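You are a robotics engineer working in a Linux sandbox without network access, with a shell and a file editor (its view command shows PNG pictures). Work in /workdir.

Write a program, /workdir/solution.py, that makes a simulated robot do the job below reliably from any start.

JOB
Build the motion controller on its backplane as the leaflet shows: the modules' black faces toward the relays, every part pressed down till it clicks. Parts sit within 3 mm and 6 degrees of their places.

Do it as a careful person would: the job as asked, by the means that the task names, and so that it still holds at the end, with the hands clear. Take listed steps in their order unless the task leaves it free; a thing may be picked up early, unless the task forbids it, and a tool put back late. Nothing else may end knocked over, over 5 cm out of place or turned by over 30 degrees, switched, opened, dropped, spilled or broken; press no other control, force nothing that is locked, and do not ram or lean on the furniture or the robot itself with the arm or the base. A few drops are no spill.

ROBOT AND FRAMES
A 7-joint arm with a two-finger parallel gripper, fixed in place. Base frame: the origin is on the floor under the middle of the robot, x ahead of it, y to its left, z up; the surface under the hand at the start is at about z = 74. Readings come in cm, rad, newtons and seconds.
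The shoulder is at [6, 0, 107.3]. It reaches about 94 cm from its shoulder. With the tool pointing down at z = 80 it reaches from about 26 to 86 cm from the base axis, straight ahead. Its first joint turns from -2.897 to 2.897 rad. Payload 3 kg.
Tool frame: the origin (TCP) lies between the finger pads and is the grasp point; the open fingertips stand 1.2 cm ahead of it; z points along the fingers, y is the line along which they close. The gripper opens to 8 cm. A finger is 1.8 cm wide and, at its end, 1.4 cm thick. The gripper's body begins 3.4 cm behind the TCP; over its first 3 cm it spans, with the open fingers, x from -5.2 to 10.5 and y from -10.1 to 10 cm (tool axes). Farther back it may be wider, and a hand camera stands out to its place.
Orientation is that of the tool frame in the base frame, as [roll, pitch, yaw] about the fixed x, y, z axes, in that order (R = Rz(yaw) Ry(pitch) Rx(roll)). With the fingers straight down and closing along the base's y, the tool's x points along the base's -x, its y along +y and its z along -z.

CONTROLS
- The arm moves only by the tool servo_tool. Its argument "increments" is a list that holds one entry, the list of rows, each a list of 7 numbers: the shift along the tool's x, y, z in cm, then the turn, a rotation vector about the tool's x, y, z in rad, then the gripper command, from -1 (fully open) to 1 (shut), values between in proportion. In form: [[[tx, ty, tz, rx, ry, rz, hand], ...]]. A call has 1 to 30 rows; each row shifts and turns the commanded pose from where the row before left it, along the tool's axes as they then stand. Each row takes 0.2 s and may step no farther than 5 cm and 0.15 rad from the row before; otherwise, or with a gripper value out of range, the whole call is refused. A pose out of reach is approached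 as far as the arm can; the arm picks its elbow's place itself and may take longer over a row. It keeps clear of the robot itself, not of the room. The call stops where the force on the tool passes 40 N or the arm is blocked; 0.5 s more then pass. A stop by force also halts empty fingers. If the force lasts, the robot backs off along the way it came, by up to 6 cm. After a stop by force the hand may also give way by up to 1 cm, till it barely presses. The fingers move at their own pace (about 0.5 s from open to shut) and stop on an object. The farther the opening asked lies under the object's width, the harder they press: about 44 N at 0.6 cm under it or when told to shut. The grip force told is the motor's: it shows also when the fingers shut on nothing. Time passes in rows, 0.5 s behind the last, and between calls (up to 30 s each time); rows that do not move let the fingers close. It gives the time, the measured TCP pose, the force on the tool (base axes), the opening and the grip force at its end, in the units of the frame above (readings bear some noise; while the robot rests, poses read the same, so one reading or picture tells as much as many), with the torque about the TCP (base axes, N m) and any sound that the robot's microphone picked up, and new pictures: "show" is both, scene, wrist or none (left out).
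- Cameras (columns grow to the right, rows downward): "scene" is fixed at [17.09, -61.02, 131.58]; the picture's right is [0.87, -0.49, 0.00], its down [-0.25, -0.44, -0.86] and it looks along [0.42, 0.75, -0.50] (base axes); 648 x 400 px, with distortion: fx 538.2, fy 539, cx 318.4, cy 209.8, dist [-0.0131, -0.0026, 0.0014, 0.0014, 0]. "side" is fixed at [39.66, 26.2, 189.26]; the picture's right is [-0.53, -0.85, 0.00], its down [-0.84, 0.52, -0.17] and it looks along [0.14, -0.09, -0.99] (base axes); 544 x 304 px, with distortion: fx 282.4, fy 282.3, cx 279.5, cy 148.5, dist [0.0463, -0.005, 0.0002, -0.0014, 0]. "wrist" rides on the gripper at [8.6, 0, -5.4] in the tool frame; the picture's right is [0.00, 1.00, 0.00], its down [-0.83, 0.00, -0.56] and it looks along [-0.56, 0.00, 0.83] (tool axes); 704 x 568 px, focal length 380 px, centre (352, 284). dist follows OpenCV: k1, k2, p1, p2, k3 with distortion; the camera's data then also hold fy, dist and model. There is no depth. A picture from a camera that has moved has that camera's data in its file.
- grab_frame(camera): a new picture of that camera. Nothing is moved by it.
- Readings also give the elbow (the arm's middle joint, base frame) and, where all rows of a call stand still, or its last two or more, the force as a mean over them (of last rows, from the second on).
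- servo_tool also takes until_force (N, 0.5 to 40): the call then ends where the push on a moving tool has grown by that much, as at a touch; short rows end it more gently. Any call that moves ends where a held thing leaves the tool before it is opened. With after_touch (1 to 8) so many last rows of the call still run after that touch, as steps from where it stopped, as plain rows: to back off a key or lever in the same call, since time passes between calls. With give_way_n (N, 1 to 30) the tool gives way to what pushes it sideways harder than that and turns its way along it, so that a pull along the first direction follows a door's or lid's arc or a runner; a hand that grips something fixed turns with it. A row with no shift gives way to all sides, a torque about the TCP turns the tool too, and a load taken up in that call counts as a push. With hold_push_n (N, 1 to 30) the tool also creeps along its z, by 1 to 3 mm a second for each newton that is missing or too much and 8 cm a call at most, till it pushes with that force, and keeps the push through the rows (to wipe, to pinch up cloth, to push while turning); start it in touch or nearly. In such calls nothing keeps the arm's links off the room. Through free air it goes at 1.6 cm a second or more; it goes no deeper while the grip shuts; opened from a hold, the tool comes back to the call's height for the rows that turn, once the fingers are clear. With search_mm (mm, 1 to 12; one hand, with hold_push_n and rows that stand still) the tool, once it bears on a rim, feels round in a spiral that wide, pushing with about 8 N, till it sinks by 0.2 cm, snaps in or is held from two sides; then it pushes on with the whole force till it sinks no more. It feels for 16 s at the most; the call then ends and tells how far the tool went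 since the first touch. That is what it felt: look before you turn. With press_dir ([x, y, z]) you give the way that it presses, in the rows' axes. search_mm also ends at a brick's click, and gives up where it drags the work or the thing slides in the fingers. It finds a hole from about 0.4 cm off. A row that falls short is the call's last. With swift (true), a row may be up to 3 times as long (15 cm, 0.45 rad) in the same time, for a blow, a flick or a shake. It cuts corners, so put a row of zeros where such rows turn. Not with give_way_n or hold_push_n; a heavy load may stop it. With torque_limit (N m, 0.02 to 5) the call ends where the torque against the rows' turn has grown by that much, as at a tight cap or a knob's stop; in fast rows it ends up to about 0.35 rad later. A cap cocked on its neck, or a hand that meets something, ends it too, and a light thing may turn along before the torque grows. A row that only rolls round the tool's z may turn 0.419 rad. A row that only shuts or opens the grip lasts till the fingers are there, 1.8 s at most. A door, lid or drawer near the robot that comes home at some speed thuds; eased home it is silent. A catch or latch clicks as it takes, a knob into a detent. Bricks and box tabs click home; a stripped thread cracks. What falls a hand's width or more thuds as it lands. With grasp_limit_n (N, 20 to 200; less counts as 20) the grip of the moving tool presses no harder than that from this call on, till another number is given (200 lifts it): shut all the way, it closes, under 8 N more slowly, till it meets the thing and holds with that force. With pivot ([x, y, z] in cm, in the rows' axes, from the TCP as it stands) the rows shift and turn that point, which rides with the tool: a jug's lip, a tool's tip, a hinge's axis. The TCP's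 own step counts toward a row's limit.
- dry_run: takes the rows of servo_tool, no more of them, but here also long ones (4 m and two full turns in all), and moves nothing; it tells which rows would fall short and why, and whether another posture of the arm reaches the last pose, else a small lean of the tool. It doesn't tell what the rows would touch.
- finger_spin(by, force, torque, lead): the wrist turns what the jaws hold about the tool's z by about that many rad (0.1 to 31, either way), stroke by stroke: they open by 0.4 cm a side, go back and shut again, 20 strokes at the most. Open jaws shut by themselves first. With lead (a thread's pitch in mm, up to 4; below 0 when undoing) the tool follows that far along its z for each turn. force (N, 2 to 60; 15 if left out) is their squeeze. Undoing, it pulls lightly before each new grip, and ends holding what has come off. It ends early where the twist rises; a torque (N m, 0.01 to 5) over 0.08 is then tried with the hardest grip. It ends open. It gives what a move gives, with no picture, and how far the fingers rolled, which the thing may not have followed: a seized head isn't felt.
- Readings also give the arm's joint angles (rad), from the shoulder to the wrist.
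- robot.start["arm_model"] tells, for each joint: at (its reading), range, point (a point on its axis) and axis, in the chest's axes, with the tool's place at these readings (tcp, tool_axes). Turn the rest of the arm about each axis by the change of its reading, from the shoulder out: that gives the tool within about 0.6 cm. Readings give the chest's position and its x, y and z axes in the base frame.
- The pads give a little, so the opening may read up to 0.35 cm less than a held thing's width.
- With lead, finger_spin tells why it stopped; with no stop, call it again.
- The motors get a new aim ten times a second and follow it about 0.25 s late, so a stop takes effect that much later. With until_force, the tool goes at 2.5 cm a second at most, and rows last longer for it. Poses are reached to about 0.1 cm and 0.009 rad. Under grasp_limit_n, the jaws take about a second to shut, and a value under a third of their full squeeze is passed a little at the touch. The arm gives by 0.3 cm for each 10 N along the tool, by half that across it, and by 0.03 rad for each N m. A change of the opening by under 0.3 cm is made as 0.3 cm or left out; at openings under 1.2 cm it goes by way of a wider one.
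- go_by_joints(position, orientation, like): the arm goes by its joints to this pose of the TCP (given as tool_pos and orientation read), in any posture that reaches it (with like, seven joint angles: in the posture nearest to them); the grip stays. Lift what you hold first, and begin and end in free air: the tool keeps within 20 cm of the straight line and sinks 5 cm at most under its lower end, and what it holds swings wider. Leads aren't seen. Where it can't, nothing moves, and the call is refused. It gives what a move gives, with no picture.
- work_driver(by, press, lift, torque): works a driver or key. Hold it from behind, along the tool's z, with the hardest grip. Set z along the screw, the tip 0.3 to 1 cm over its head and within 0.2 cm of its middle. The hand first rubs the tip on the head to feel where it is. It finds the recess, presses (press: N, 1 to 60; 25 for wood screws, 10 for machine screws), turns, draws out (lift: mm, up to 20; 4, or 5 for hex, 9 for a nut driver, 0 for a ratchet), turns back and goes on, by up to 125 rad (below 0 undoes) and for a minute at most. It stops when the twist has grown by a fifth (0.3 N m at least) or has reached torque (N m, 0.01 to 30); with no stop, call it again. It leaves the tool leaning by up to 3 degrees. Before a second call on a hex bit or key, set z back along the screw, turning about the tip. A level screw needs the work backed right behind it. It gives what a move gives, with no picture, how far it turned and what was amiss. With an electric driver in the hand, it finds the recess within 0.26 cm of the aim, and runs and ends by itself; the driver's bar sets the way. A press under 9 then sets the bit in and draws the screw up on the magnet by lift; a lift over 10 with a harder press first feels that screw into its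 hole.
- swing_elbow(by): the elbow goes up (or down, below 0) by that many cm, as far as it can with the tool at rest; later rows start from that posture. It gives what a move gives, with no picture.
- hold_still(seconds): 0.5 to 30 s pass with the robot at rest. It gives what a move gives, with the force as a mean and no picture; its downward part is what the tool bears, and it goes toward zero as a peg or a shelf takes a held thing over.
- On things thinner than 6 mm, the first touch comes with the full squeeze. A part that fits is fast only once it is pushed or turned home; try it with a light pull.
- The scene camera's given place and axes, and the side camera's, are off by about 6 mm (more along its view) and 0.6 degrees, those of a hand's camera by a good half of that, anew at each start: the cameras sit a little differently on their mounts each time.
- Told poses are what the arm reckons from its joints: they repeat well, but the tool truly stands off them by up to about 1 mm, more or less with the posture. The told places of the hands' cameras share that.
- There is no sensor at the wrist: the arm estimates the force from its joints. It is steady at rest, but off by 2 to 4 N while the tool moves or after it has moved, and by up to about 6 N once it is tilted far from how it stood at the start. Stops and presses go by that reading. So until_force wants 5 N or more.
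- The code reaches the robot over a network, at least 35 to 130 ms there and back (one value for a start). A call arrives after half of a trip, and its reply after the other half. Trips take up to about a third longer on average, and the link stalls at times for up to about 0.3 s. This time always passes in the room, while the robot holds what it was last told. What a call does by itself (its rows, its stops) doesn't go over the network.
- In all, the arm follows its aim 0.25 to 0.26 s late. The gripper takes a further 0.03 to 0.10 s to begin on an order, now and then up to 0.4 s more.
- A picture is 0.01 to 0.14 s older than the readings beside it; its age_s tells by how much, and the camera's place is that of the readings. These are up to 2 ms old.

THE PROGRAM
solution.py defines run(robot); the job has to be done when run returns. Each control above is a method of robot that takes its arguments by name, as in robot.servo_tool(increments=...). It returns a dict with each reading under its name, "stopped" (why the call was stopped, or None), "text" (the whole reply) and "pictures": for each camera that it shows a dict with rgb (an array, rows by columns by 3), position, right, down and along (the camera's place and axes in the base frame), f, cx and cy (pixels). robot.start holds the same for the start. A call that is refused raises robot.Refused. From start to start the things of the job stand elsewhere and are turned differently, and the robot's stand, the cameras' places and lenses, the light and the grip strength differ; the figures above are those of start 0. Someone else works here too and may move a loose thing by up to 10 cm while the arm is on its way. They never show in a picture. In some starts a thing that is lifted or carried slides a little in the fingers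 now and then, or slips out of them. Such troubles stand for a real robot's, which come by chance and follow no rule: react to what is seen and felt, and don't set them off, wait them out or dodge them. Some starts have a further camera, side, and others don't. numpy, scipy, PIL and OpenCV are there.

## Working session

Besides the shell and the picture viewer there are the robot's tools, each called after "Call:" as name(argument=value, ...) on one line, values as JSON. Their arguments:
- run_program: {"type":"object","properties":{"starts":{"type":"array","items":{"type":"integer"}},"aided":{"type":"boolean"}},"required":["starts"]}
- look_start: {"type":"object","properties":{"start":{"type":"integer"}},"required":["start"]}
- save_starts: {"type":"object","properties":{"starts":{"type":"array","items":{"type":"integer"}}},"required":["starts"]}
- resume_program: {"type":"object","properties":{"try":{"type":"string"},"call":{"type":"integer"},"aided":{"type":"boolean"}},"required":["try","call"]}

Start 0 reads:
time: 0.0
tool_pos: [47.56, 9.41, 99.83]
orientation: [3.14, 0.0, 3.135]
wrist_force: [0.0, 0.0, 0.0]
ft_torque: [0.0, 0.0, 0.0]
width: 8.01
finger_force: 0.0
joint angles: [0.215, -0.264, 0.007, 2.564, 0.005, 0.841, 0.225]
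elbow: [5.69, 0.0, 140.01]
chest position: [-0.02, -0.02, 107.3]
chest axes: [[1.0, -0.0002, 0.0], [0.0002, 1.0, 0.0], [0.0, 0.0, 1.0]]
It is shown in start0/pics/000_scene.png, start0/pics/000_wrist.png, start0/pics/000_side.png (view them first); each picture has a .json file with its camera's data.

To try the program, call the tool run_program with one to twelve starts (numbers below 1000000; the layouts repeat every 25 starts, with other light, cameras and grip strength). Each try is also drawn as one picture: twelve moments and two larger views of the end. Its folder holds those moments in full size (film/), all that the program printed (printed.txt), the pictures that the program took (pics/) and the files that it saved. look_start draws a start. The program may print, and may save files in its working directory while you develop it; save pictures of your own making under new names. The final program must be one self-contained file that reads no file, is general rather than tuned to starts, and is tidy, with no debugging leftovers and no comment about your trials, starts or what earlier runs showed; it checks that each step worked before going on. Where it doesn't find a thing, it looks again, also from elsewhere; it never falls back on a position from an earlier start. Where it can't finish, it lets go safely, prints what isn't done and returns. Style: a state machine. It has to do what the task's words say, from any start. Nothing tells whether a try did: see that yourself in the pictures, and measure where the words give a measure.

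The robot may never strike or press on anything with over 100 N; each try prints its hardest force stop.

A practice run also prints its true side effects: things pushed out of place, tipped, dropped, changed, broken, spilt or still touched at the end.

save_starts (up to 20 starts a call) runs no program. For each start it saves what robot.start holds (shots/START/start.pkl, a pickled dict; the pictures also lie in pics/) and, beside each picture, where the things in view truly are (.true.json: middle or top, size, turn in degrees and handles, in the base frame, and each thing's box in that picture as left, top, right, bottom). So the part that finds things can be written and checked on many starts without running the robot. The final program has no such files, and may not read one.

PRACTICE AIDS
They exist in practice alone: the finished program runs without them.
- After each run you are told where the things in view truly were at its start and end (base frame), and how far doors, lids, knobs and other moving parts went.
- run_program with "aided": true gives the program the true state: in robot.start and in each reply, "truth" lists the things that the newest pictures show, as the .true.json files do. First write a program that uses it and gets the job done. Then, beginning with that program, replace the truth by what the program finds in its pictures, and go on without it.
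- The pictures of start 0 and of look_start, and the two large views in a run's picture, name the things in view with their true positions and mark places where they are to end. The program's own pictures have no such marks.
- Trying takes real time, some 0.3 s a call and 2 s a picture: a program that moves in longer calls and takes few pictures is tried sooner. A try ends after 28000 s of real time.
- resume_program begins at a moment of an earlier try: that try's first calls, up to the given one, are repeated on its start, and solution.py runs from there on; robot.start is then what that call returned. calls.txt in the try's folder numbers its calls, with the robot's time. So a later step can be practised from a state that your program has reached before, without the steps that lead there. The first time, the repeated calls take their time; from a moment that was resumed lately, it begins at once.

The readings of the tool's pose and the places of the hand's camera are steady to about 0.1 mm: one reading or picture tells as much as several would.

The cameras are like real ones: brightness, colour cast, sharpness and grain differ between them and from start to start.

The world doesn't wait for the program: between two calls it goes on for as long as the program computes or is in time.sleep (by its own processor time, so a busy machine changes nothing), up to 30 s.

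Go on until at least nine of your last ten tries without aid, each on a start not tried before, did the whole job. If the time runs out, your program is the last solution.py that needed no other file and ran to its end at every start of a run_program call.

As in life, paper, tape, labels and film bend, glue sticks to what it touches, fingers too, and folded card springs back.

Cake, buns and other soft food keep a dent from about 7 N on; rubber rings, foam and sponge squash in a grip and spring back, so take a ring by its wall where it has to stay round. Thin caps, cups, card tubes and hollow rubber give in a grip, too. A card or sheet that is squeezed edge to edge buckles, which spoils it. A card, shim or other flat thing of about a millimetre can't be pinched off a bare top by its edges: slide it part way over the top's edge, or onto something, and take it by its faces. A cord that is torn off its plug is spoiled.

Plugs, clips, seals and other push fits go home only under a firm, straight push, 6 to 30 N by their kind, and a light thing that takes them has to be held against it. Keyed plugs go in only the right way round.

```bash
cd /workdir; ls -laR . | head -50; nproc; free -g; python3 -V; python3 -c "import numpy, scipy, cv2, PIL; print(numpy.__version__, scipy.__version__, cv2.__version__, PIL.__version__)"
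```

```text
.:
total 16
drwxr-xr-x  4 agent agent 4096 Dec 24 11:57 .
drwxr-xr-x 22 root  root  4096 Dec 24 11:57 ..
drwxr-xr-x  2 agent agent 4096 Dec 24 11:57 pics
drwxr-xr-x  3 agent agent 4096 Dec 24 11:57 start0

./pics:
total 8
drwxr-xr-x 2 agent agent 4096 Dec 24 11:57 .
drwxr-xr-x 4 agent agent 4096 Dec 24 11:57 ..

./start0:
total 12
drwxr-xr-x 3 agent agent 4096 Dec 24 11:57 .
drwxr-xr-x 4 agent agent 4096 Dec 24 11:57 ..
drwxr-xr-x 2 agent agent 4096 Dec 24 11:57 pics

./start0/pics:
total 1192
drwxr-xr-x 2 agent agent   4096 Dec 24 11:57 .
drwxr-xr-x 3 agent agent   4096 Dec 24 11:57 ..
-rw-r--r-- 1 agent agent    276 Jan  1  1970 000_scene.json
-rw-r--r-- 1 agent agent 400073 Jan  1  1970 000_scene.png
-rw-r--r-- 1 agent agent    274 Jan  1  1970 000_side.json
-rw-r--r-- 1 agent agent 275412 Jan  1  1970 000_side.png
-rw-r--r-- 1 agent agent    192 Jan  1  1970 000_wrist.json
-rw-r--r-- 1 agent agent 519011 Jan  1  1970 000_wrist.png
2
               total        used        free      shared  buff/cache   available
Mem:               3           0           3           0           0           3
Swap:              0           0           0
Python 3.13.15
2.3.5 1.16.1 4.12.0 12.3.0
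```

View /workdir/start0/pics/000_scene.png

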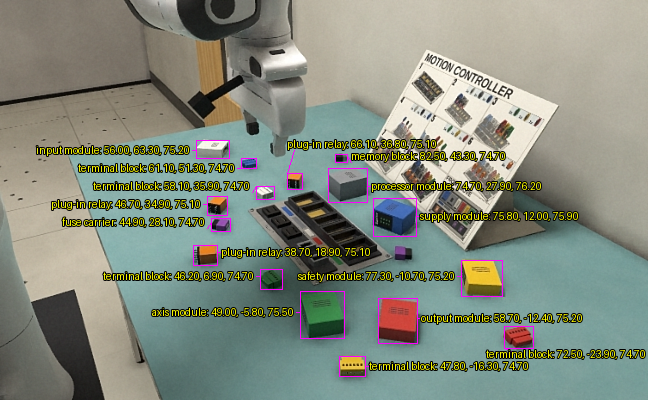

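View /workdir/start0/pics/000_wrist.png

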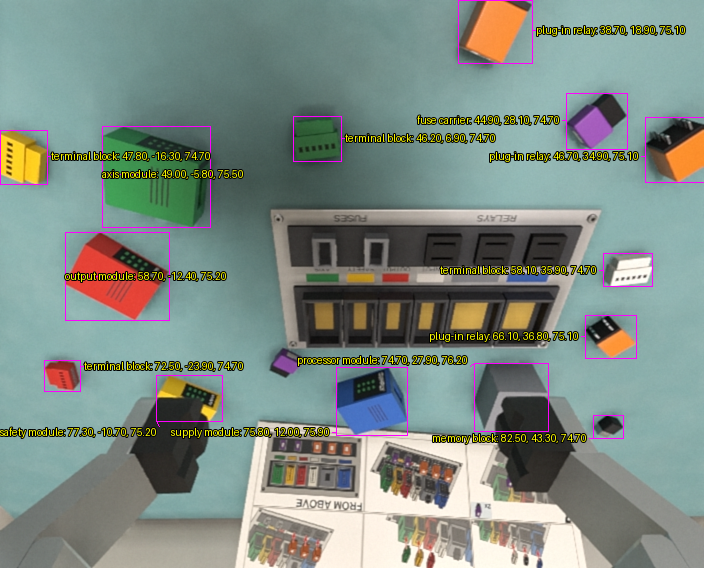

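View /workdir/start0/pics/000_side.png

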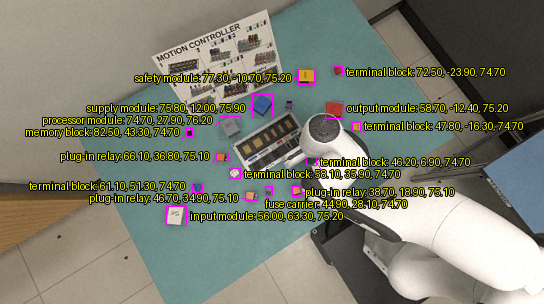

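Call:
save_starts(starts=[0,1,2,3,4,5,6,7,8,9,10,11,12])

```text
shots/0: start.pkl, pics/000_scene.true.json, pics/000_wrist.true.json, pics/000_side.true.json
shots/1: start.pkl, pics/000_scene.true.json, pics/000_wrist.true.json, pics/000_side.true.json
shots/2: start.pkl, pics/000_scene.true.json, pics/000_wrist.true.json, pics/000_side.true.json
shots/3: start.pkl, pics/000_scene.true.json, pics/000_wrist.true.json, pics/000_side.true.json
shots/4: start.pkl, pics/000_scene.true.json, pics/000_wrist.true.json, pics/000_side.true.json
shots/5: start.pkl, pics/000_scene.true.json, pics/000_wrist.true.json, pics/000_side.true.json
shots/6: start.pkl, pics/000_scene.true.json, pics/000_wrist.true.json, pics/000_side.true.json
shots/7: start.pkl, pics/000_scene.true.json, pics/000_wrist.true.json, pics/000_side.true.json
shots/8: start.pkl, pics/000_scene.true.json, pics/000_wrist.true.json, pics/000_side.true.json
shots/9: start.pkl, pics/000_scene.true.json, pics/000_wrist.true.json, pics/000_side.true.json
shots/10: start.pkl, pics/000_scene.true.json, pics/000_wrist.true.json, pics/000_side.true.json
shots/11: start.pkl, pics/000_scene.true.json, pics/000_wrist.true.json, pics/000_side.true.json
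shots/12: start.pkl, pics/000_scene.true.json, pics/000_wrist.true.json, pics/000_side.true.json
```

```bash
cd /workdir; cat start0/pics/*.json; ls -R shots | head -40
```

```text
{"position": [17.09, -61.02, 131.58], "right": [0.8732, -0.4874, 0.0], "down": [-0.2459, -0.4406, -0.8634], "along": [0.4208, 0.7539, -0.5046], "f": 538.2, "cx": 318.4, "cy": 209.8, "fy": 539.0, "dist": [-0.0131, -0.0026, 0.0014, 0.0014, 0], "model": "radial", "age_s": 0.044}{"position": [39.66, 26.2, 189.26], "right": [-0.5305, -0.8477, 0.0], "down": [-0.8352, 0.5227, -0.1709], "along": [0.1448, -0.0906, -0.9853], "f": 282.4, "cx": 279.5, "cy": 148.5, "fy": 282.3, "dist": [0.0463, -0.005, 0.0002, -0.0014, 0], "model": "radial", "age_s": 0.041}{"position": [38.79, 9.41, 105.12], "right": [0.0059, 1.0, 0.0005], "down": [0.8269, -0.0052, 0.5623], "along": [0.5622, -0.0029, -0.827], "f": 380.4, "cx": 352.0, "cy": 284.0, "age_s": 0.048}shots:
0
1
10
11
12
2
3
4
5
6
7
8
9

shots/0:
pics
start.pkl

shots/0/pics:
000_scene.json
000_scene.png
000_scene.true.json
000_side.json
000_side.png
000_side.true.json
000_wrist.json
000_wrist.png
000_wrist.true.json

shots/1:
pics
start.pkl

shots/1/pics:
000_scene.json
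000_scene.png
000_scene.true.json
000_side.json
000_side.png
```

Call:
save_starts(starts=[13,14,15,16,17,18,19,20,21,22,23,24])

```text
shots/13: start.pkl, pics/000_scene.true.json, pics/000_wrist.true.json, pics/000_side.true.json
shots/14: start.pkl, pics/000_scene.true.json, pics/000_wrist.true.json, pics/000_side.true.json
shots/15: start.pkl, pics/000_scene.true.json, pics/000_wrist.true.json, pics/000_side.true.json
shots/16: start.pkl, pics/000_scene.true.json, pics/000_wrist.true.json, pics/000_side.true.json
shots/17: start.pkl, pics/000_scene.true.json, pics/000_wrist.true.json, pics/000_side.true.json
shots/18: start.pkl, pics/000_scene.true.json, pics/000_wrist.true.json, pics/000_side.true.json
shots/19: start.pkl, pics/000_scene.true.json, pics/000_wrist.true.json, pics/000_side.true.json
shots/20: start.pkl, pics/000_scene.true.json, pics/000_wrist.true.json, pics/000_side.true.json
shots/21: start.pkl, pics/000_scene.true.json, pics/000_wrist.true.json, pics/000_side.true.json
shots/22: start.pkl, pics/000_scene.true.json, pics/000_wrist.true.json, pics/000_side.true.json
shots/23: start.pkl, pics/000_scene.true.json, pics/000_wrist.true.json, pics/000_side.true.json
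shots/24: start.pkl, pics/000_scene.true.json, pics/000_wrist.true.json, pics/000_side.true.json
```

```bash
cd /workdir; cat shots/0/pics/000_scene.true.json; echo; python3 -c "
import pickle
s=pickle.load(open('shots/0/start.pkl','rb'))
for k,v in s.items():
    if k=='pictures':
        for c,p in v.items(): print(c,{a:(b if a!='rgb' else b.shape) for a,b in p.items()})
    else: print(k,':',v)
"
```

```text
{"time_s": 0.0, "things": [{"name": "supply module", "centre": [75.8, 12.0, 75.9], "size": [3.8, 5.4, 6.7], "yaw": -67.0, "tilt": 90, "foot_top_z": [74.0, 77.8], "box": [373, 198, 416, 236]}, {"name": "processor module", "centre": [74.7, 27.9, 76.2], "size": [4.4, 5.4, 6.7], "yaw": 178.0, "tilt": 90, "foot_top_z": [74.0, 78.4], "box": [328, 168, 367, 202]}, {"name": "input module", "centre": [56.0, 63.3, 75.2], "size": [2.4, 5.4, 6.7], "yaw": 141.0, "tilt": 90, "foot_top_z": [74.0, 76.4], "box": [196, 140, 229, 158]}, {"name": "output module", "centre": [58.7, -12.4, 75.2], "size": [2.4, 5.4, 6.7], "yaw": -130.0, "tilt": 90, "foot_top_z": [74.0, 76.4], "box": [378, 298, 417, 343]}, {"name": "safety module", "centre": [77.3, -10.7, 75.2], "size": [2.4, 5.4, 6.7], "yaw": -124.0, "tilt": 90, "foot_top_z": [74.0, 76.4], "box": [461, 260, 502, 296]}, {"name": "axis module", "centre": [49.0, -5.8, 75.5], "size": [3.0, 5.4, 6.7], "yaw": -107.0, "tilt": 90, "foot_top_z": [74.0, 77.0], "box": [300, 291, 344, 338]}, {"name": "terminal block", "centre": [61.1, 51.3, 74.7], "size": [1.4, 3.4, 2.7], "yaw": -95.0, "tilt": 90, "foot_top_z": [74.0, 75.4], "box": [241, 158, 256, 168]}, {"name": "memory block", "centre": [82.5, 43.3, 74.7], "size": [1.5, 2.0, 2.8], "yaw": -25.0, "tilt": 90, "foot_top_z": [74.0, 75.5], "box": [335, 154, 347, 162]}, {"name": "terminal block", "centre":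 [58.1, 35.9, 74.7], "size": [1.4, 3.4, 2.7], "yaw": -172.0, "tilt": 90, "foot_top_z": [74.0, 75.4], "box": [256, 186, 274, 199]}, {"name": "terminal block", "centre": [72.5, -23.9, 74.7], "size": [1.4, 3.4, 2.7], "yaw": -102.0, "tilt": 90, "foot_top_z": [74.0, 75.4], "box": [504, 326, 533, 348]}, {"name": "terminal block", "centre": [47.8, -16.3, 74.7], "size": [1.4, 3.4, 2.7], "yaw": 62.0, "tilt": 90, "foot_top_z": [74.0, 75.4], "box": [339, 356, 365, 376]}, {"name": "terminal block", "centre": [46.2, 6.9, 74.7], "size": [1.4, 3.4, 2.7], "yaw": -174.0, "tilt": 90, "foot_top_z": [74.0, 75.4], "box": [260, 269, 282, 289]}, {"name": "plug-in relay", "centre": [46.7, 34.9, 75.1], "size": [2.2, 2.8, 4.1], "yaw": 42.0, "tilt": 90, "foot_top_z": [74.0, 76.2], "box": [207, 196, 227, 215]}, {"name": "plug-in relay", "centre": [38.7, 18.9, 75.1], "size": [2.2, 2.8, 4.1], "yaw": -19.0, "tilt": 90, "foot_top_z": [74.0, 76.2], "box": [193, 245, 217, 265]}, {"name": "plug-in relay", "centre": [66.1, 36.8, 75.1], "size": [2.2, 2.8, 4.1], "yaw": 50.0, "tilt": 90, "foot_top_z": [74.0, 76.2], "box": [287, 173, 302, 189]}, {"name": "fuse carrier", "centre": [44.9, 28.1, 74.7], "size": [1.4, 2.6, 3.1], "yaw": 139.0, "tilt": 90, "foot_top_z": [74.0, 75.4], "box": [211, 218, 230, 231]}]}
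stopped : None
text : time: 0.0
tool_pos: [47.56, 9.41, 99.83]
orientation: [3.14, 0.0, 3.135]
wrist_force: [0.0, 0.0, 0.0]
ft_torque: [0.0, 0.0, 0.0]
width: 8.01
finger_force: 0.0
joint angles: [0.215, -0.264, 0.007, 2.564, 0.005, 0.841, 0.225]
elbow: [5.69, 0.0, 140.01]
chest position: [-0.02, -0.02, 107.3]
chest axes: [[1.0, -0.0002, 0.0], [0.0002, 1.0, 0.0], [0.0, 0.0, 1.0]]
time : 0.0
tool_pos : [47.56, 9.41, 99.83]
orientation : [3.14, 0.0, 3.135]
wrist_force : [0.0, 0.0, 0.0]
ft_torque : [0.0, 0.0, 0.0]
width : 8.01
finger_force : 0.0
joint angles : [0.215, -0.264, 0.007, 2.564, 0.005, 0.841, 0.225]
elbow : [5.69, 0.0, 140.01]
chest position : [-0.02, -0.02, 107.3]
chest axes : [[1.0, -0.0002, 0.0], [0.0002, 1.0, 0.0], [0.0, 0.0, 1.0]]
scene {'position': array([ 17.09, -61.02, 131.58]), 'right': array([ 0.8732, -0.4874,  0.    ]), 'down': array([-0.2459, -0.4406, -0.8634]), 'along': array([ 0.4208,  0.7539, -0.5046]), 'f': 538.2, 'cx': 318.4, 'cy': 209.8, 'fy': 539.0, 'dist': array([-0.0131, -0.0026,  0.0014,  0.0014,  0.    ]), 'model': 'radial', 'age_s': 0.044, 'rgb': (400, 648, 3)}
wrist {'position': array([ 38.79,   9.41, 105.12]), 'right': array([5.9e-03, 1.0e+00, 5.0e-04]), 'down': array([ 0.8269, -0.0052,  0.5623]), 'along': array([ 0.5622, -0.0029, -0.827 ]), 'f': 380.4, 'cx': 352.0, 'cy': 284.0, 'age_s': 0.048, 'rgb': (568, 704, 3)}
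side {'position': array([ 39.66,  26.2 , 189.26]), 'right': array([-0.5305, -0.8477,  0.    ]), 'down': array([-0.8352,  0.5227, -0.1709]), 'along': array([ 0.1448, -0.0906, -0.9853]), 'f': 282.4, 'cx': 279.5, 'cy': 148.5, 'fy': 282.3, 'dist': array([ 0.0463, -0.005 ,  0.0002, -0.0014,  0.    ]), 'model': 'radial', 'age_s': 0.041, 'rgb': (304, 544, 3)}
arm_model : {'at': [0.21537, -0.26424, 0.00716, 2.56459, 0.00454, 0.84177, 0.22585], 'range': [[-2.86234, 2.86234], [-1.72788, 1.72788], [-2.86234, 2.86234], [0.10472, 3.03687], [-2.86234, 2.86234], [-0.57596, 3.12414], [-3.64774, 2.07694]], 'point': [[6.0, 0.0, 0.0], [6.0, 0.0, 0.0], [-2.06, -1.76, 30.5], [5.7, -0.01, 32.66], [39.0, 7.48, 13.21], [39.0, 7.48, 13.21], [47.58, 9.41, 2.51]], 'axis': [[0.0, 0.0, 1.0], [-0.2137, 0.9769, 0.0], [-0.2552, -0.0558, 0.9653], [-0.2204, 0.9754, -0.0019], [0.7274, 0.1631, -0.6665], [-0.2175, 0.9761, 0.0015], [-0.0007, 0.0014, -1.0]], 'slides': [False, False, False, False, False, False, False], 'tcp': [47.57, 9.42, -7.49], 'tool_axes': [[-1.0, 0.0067, 0.0008], [0.0067, 1.0, 0.0014], [-0.0007, 0.0014, -1.0]]}
```

```bash
cd /workdir; mkdir -p view; python3 -c "
from PIL import Image
for c,s in (('scene',2.5),('wrist',2),('side',3)):
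    im=Image.open(f'shots/0/pics/000_{c}.png'); im.resize((int(im.width*s),int(im.height*s)),Image.LANCZOS).save(f'view/s0_{c}.png')
"
python3 - <<'E'
import json,pickle,glob
for s in range(25):
    st=pickle.load(open(f'/workdir/shots/{s}/start.pkl','rb'))
    print(s, st['tool_pos'], st['orientation'], list(st['pictures'].keys()), [ (p['rgb'].shape,p['f']) for p in st['pictures'].values()], st['pictures']['scene']['position'], st['chest position'])
E
```

```text
0 [47.56, 9.41, 99.83] [3.14, 0.0, 3.135] ['scene', 'wrist', 'side'] [((400, 648, 3), 538.2), ((568, 704, 3), 380.4), ((304, 544, 3), 282.4)] [ 17.09 -61.02 131.58] [-0.02, -0.02, 107.3]
1 [33.72, -34.94, 105.22] [-3.14, -0.002, 3.141] ['scene', 'wrist', 'side'] [((400, 648, 3), 553.5), ((568, 704, 3), 380.4), ((304, 544, 3), 321.4)] [ -8.19 105.06 120.21] [0.0, 0.01, 107.32]
2 [54.8, -8.61, 106.85] [3.14, -0.002, 3.14] ['scene', 'wrist', 'side'] [((400, 648, 3), 553.5), ((568, 704, 3), 380.4), ((304, 544, 3), 270.6)] [-15.14  85.48 105.61] [-0.0, 0.0, 107.3]
3 [38.96, 13.01, 105.26] [-3.142, 0.0, 3.138] ['scene', 'wrist', 'side'] [((400, 648, 3), 546.3), ((568, 704, 3), 380.4), ((304, 544, 3), 410.4)] [ -8.88  99.14 115.13] [0.0, -0.01, 107.31]
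4 [40.29, -4.44, 103.82] [-3.142, -0.002, -3.142] ['scene', 'wrist', 'side'] [((400, 648, 3), 553.5), ((568, 704, 3), 380.4), ((304, 544, 3), 365.5)] [ 12.56 -52.91 109.32] [0.0, 0.01, 107.29]
5 [42.59, 9.67, 108.64] [3.14, 0.002, -3.14] ['scene', 'wrist', 'side'] [((400, 648, 3), 553.5), ((568, 704, 3), 380.4), ((304, 544, 3), 299.3)] [  8.93 114.69 126.62] [-0.0, -0.0, 107.31]
6 [45.74, 26.82, 102.2] [-3.14, 0.0, -3.139] ['scene', 'wrist', 'side'] [((400, 648, 3), 534.9), ((568, 704, 3), 380.4), ((304, 544, 3), 317.2)] [107.45   5.89 115.94] [0.01, 0.03, 107.29]
7 [42.13, -8.11, 102.25] [3.141, 0.0, 3.141] ['scene', 'wrist', 'side'] [((400, 648, 3), 553.5), ((568, 704, 3), 380.4), ((304, 544, 3), 320.3)] [  0.33 -84.74 127.87] [0.0, 0.0, 107.31]
8 [36.98, -35.77, 102.66] [-3.14, 0.0, -3.141] ['scene', 'wrist', 'side'] [((400, 648, 3), 553.5), ((568, 704, 3), 380.4), ((304, 544, 3), 310.6)] [   1.83 -104.23  112.49] [0.0, 0.01, 107.3]
9 [46.92, 2.09, 106.12] [-3.142, 0.0, -3.142] ['scene', 'wrist', 'side'] [((400, 648, 3), 553.5), ((568, 704, 3), 380.4), ((304, 544, 3), 262.6)] [  2.62 -98.98 124.58] [0.01, 0.0, 107.32]
10 [42.89, -33.77, 102.38] [3.141, 0.0, 3.141] ['scene', 'wrist', 'side'] [((400, 648, 3), 543.3), ((568, 704, 3), 380.4), ((304, 544, 3), 397.7)] [ -12.8  -101.77  111.48] [0.01, 0.01, 107.3]
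11 [42.98, -22.55, 107.13] [-3.141, 0.0, 3.141] ['scene', 'wrist', 'side'] [((400, 648, 3), 553.5), ((568, 704, 3), 380.4), ((304, 544, 3), 273.3)] [-2.0000e-02  9.1470e+01  1.2048e+02] [-0.0, -0.01, 107.27]
12 [52.38, 5.21, 108.44] [-3.14, -0.002, 3.142] ['scene', 'wrist', 'side'] [((400, 648, 3), 553.5), ((568, 704, 3), 380.4), ((304, 544, 3), 410.4)] [ 24.26 -72.87 109.41] [0.01, 0.01, 107.29]
13 [45.6, 16.56, 99.51] [-3.141, 0.0, -3.142] ['scene', 'wrist', 'side'] [((400, 648, 3), 553.5), ((568, 704, 3), 380.4), ((304, 544, 3), 273.3)] [ -8.56 -65.77 117.32] [-0.01, -0.01, 107.31]
14 [45.12, 14.94, 100.66] [3.141, 0.0, 3.14] ['scene', 'wrist', 'side'] [((400, 648, 3), 553.5), ((568, 704, 3), 380.4), ((304, 544, 3), 410.4)] [-34.32  63.64 118.92] [-0.01, 0.0, 107.29]
15 [41.78, -2.2, 106.83] [-3.141, 0.0, -3.14] ['scene', 'wrist', 'side'] [((400, 648, 3), 553.5), ((568, 704, 3), 380.4), ((304, 544, 3), 302.0)] [ -0.88 -96.26 119.02] [-0.0, 0.0, 107.3]
16 [46.09, -15.16, 106.3] [3.141, 0.0, 3.14] ['scene', 'wrist', 'side'] [((400, 648, 3), 509.9), ((568, 704, 3), 380.4), ((304, 544, 3), 314.8)] [  26.31 -100.46  125.94] [-0.01, -0.0, 107.29]
17 [39.86, -26.46, 100.05] [-3.142, -0.002, -3.142] ['scene', 'wrist', 'side'] [((400, 648, 3), 553.5), ((568, 704, 3), 380.4), ((304, 544, 3), 294.5)] [ 15.03 -65.93 109.84] [0.0, -0.01, 107.29]
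18 [48.03, 6.85, 108.26] [-3.141, -0.002, 3.141] ['scene', 'wrist', 'side'] [((400, 648, 3), 545.8), ((568, 704, 3), 380.4), ((304, 544, 3), 345.3)] [ 17.88 -56.19 123.01] [0.01, -0.01, 107.28]
19 [19.14, 52.42, 99.24] [3.141, 0.0, 3.142] ['scene', 'wrist', 'side'] [((400, 648, 3), 553.5), ((568, 704, 3), 380.4), ((304, 544, 3), 402.2)] [ 83.87 -56.48 118.68] [-0.0, -0.01, 107.32]
20 [43.95, 2.57, 101.21] [3.141, 0.0, -3.141] ['scene', 'wrist', 'side'] [((400, 648, 3), 553.5), ((568, 704, 3), 380.4), ((304, 544, 3), 298.9)] [ -8.65 -54.6  113.21] [0.01, -0.01, 107.3]
21 [34.53, 34.04, 105.52] [-3.141, -0.002, 3.14] ['scene', 'wrist', 'side'] [((400, 648, 3), 499.3), ((568, 704, 3), 380.4), ((304, 544, 3), 270.3)] [ 26.07  96.71 118.23] [-0.02, -0.02, 107.29]
22 [-5.41, 39.89, 98.74] [-3.141, 0.0, -3.14] ['scene', 'wrist', 'side'] [((400, 648, 3), 533.3), ((568, 704, 3), 380.4), ((304, 544, 3), 271.7)] [105.66  -9.06 105.7 ] [-0.0, 0.0, 107.3]
23 [43.99, -5.99, 105.26] [3.142, 0.002, 3.14] ['scene', 'wrist', 'side'] [((400, 648, 3), 553.5), ((568, 704, 3), 380.4), ((304, 544, 3), 247.7)] [ -5.57 -95.28 121.39] [0.0, -0.0, 107.29]
24 [43.48, 1.03, 104.84] [-3.14, 0.0, -3.14] ['scene', 'wrist', 'side'] [((400, 648, 3), 553.5), ((568, 704, 3), 380.4), ((304, 544, 3), 275.0)] [-33.05 102.81 120.89] [0.0, 0.02, 107.29]
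```

View /workdir/view/s0_scene.png

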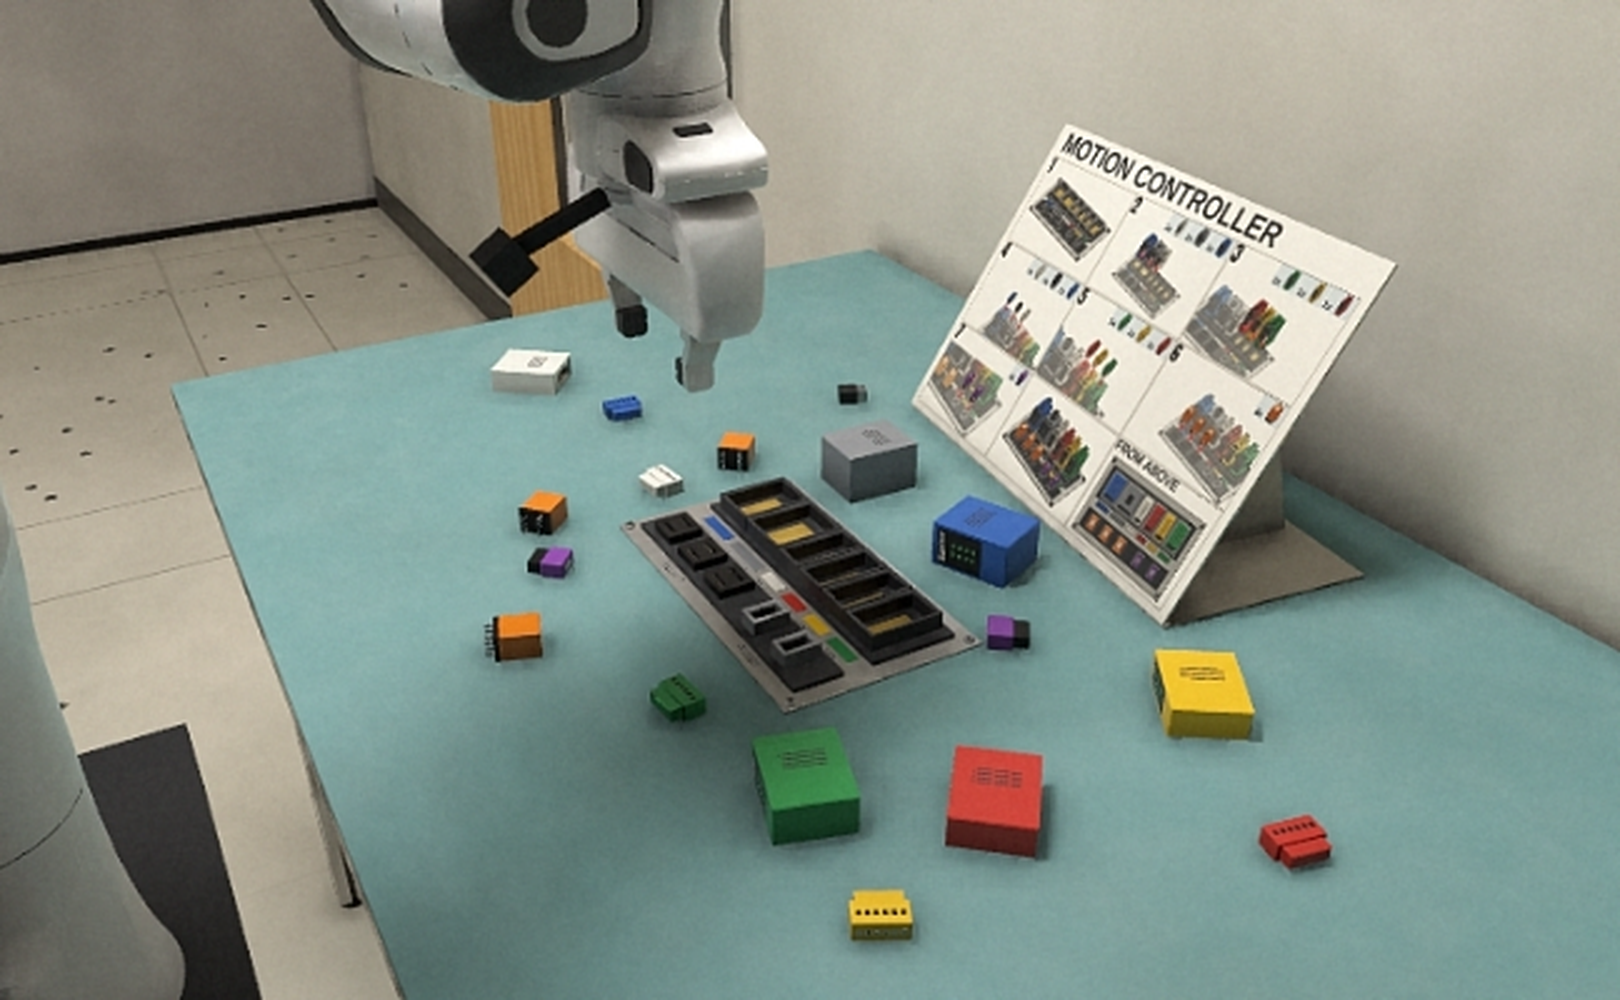

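View /workdir/view/s0_wrist.png

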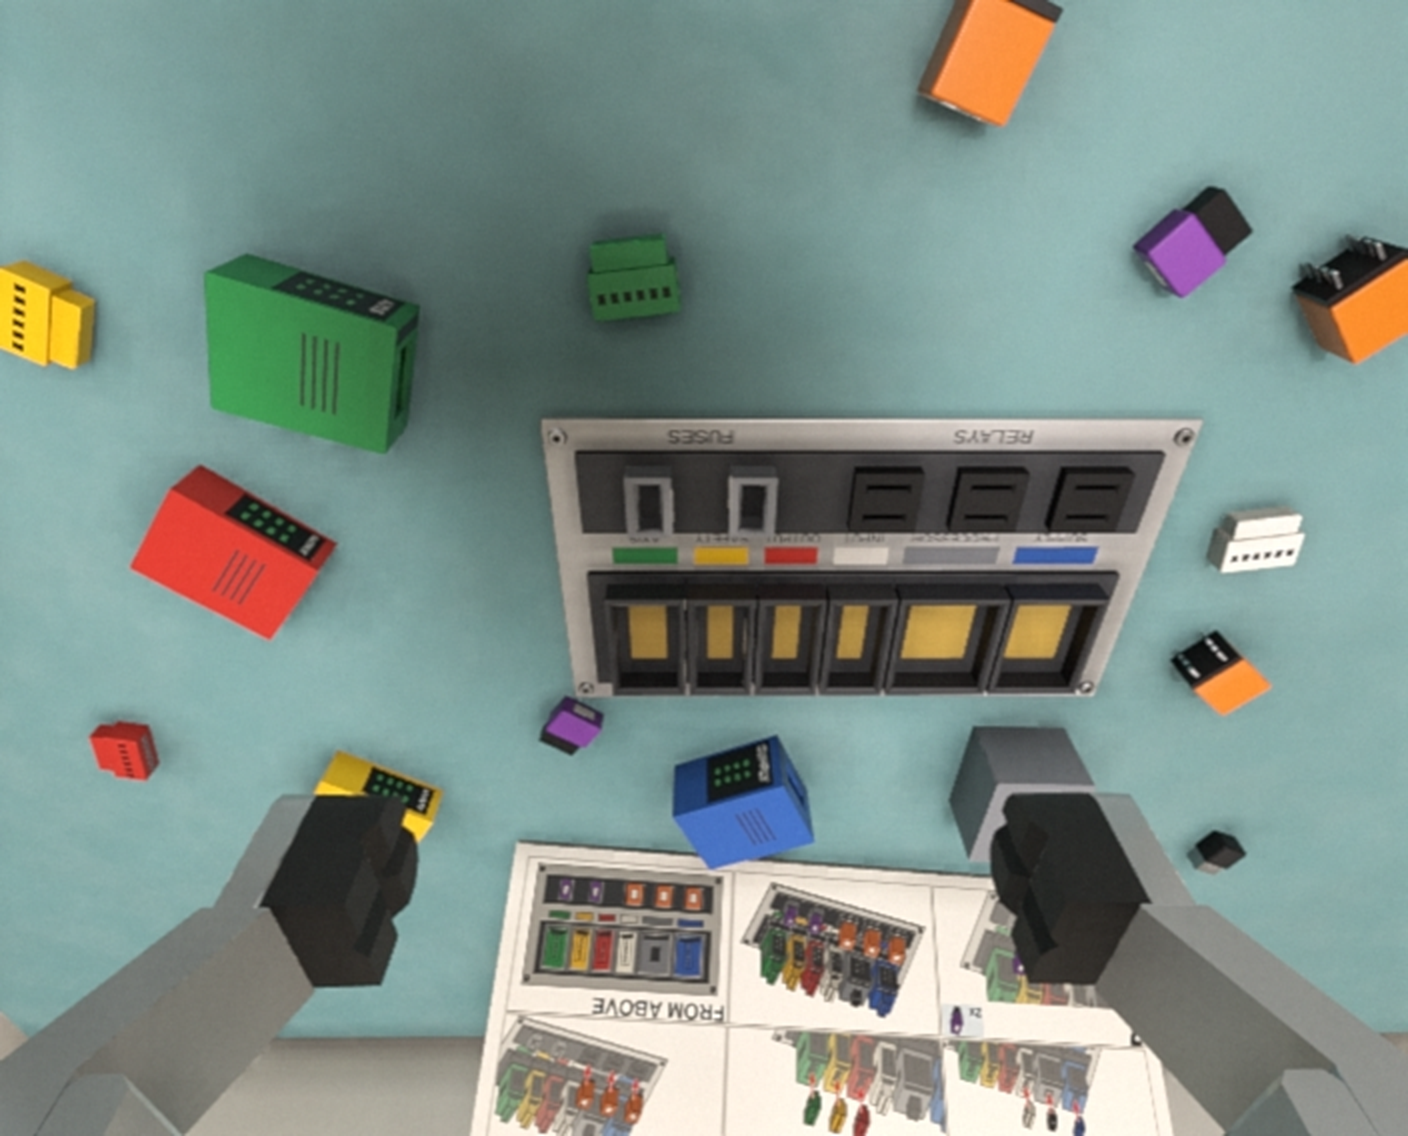

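```bash
cd /workdir; python3 - <<'E'
from PIL import Image, ImageDraw
for c,(w,h),cols in (('scene',(648,400),3),('wrist',(563,454),3),('side',(544,304),3)):
  for k in range(3):
    ss=list(range(k*9,min(25,k*9+9)))
    M=Image.new('RGB',(w*cols,h*3))
    for i,s in enumerate(ss):
        im=Image.open(f'shots/{s}/pics/000_{c}.png').resize((w,h)); ImageDraw.Draw(im).text((5,5),str(s),fill='red')
        M.paste(im,((i%cols)*w,(i//cols)*h))
    M.save(f'view/m_{c}_{k}.png')
E
```

```text
(no output)
```

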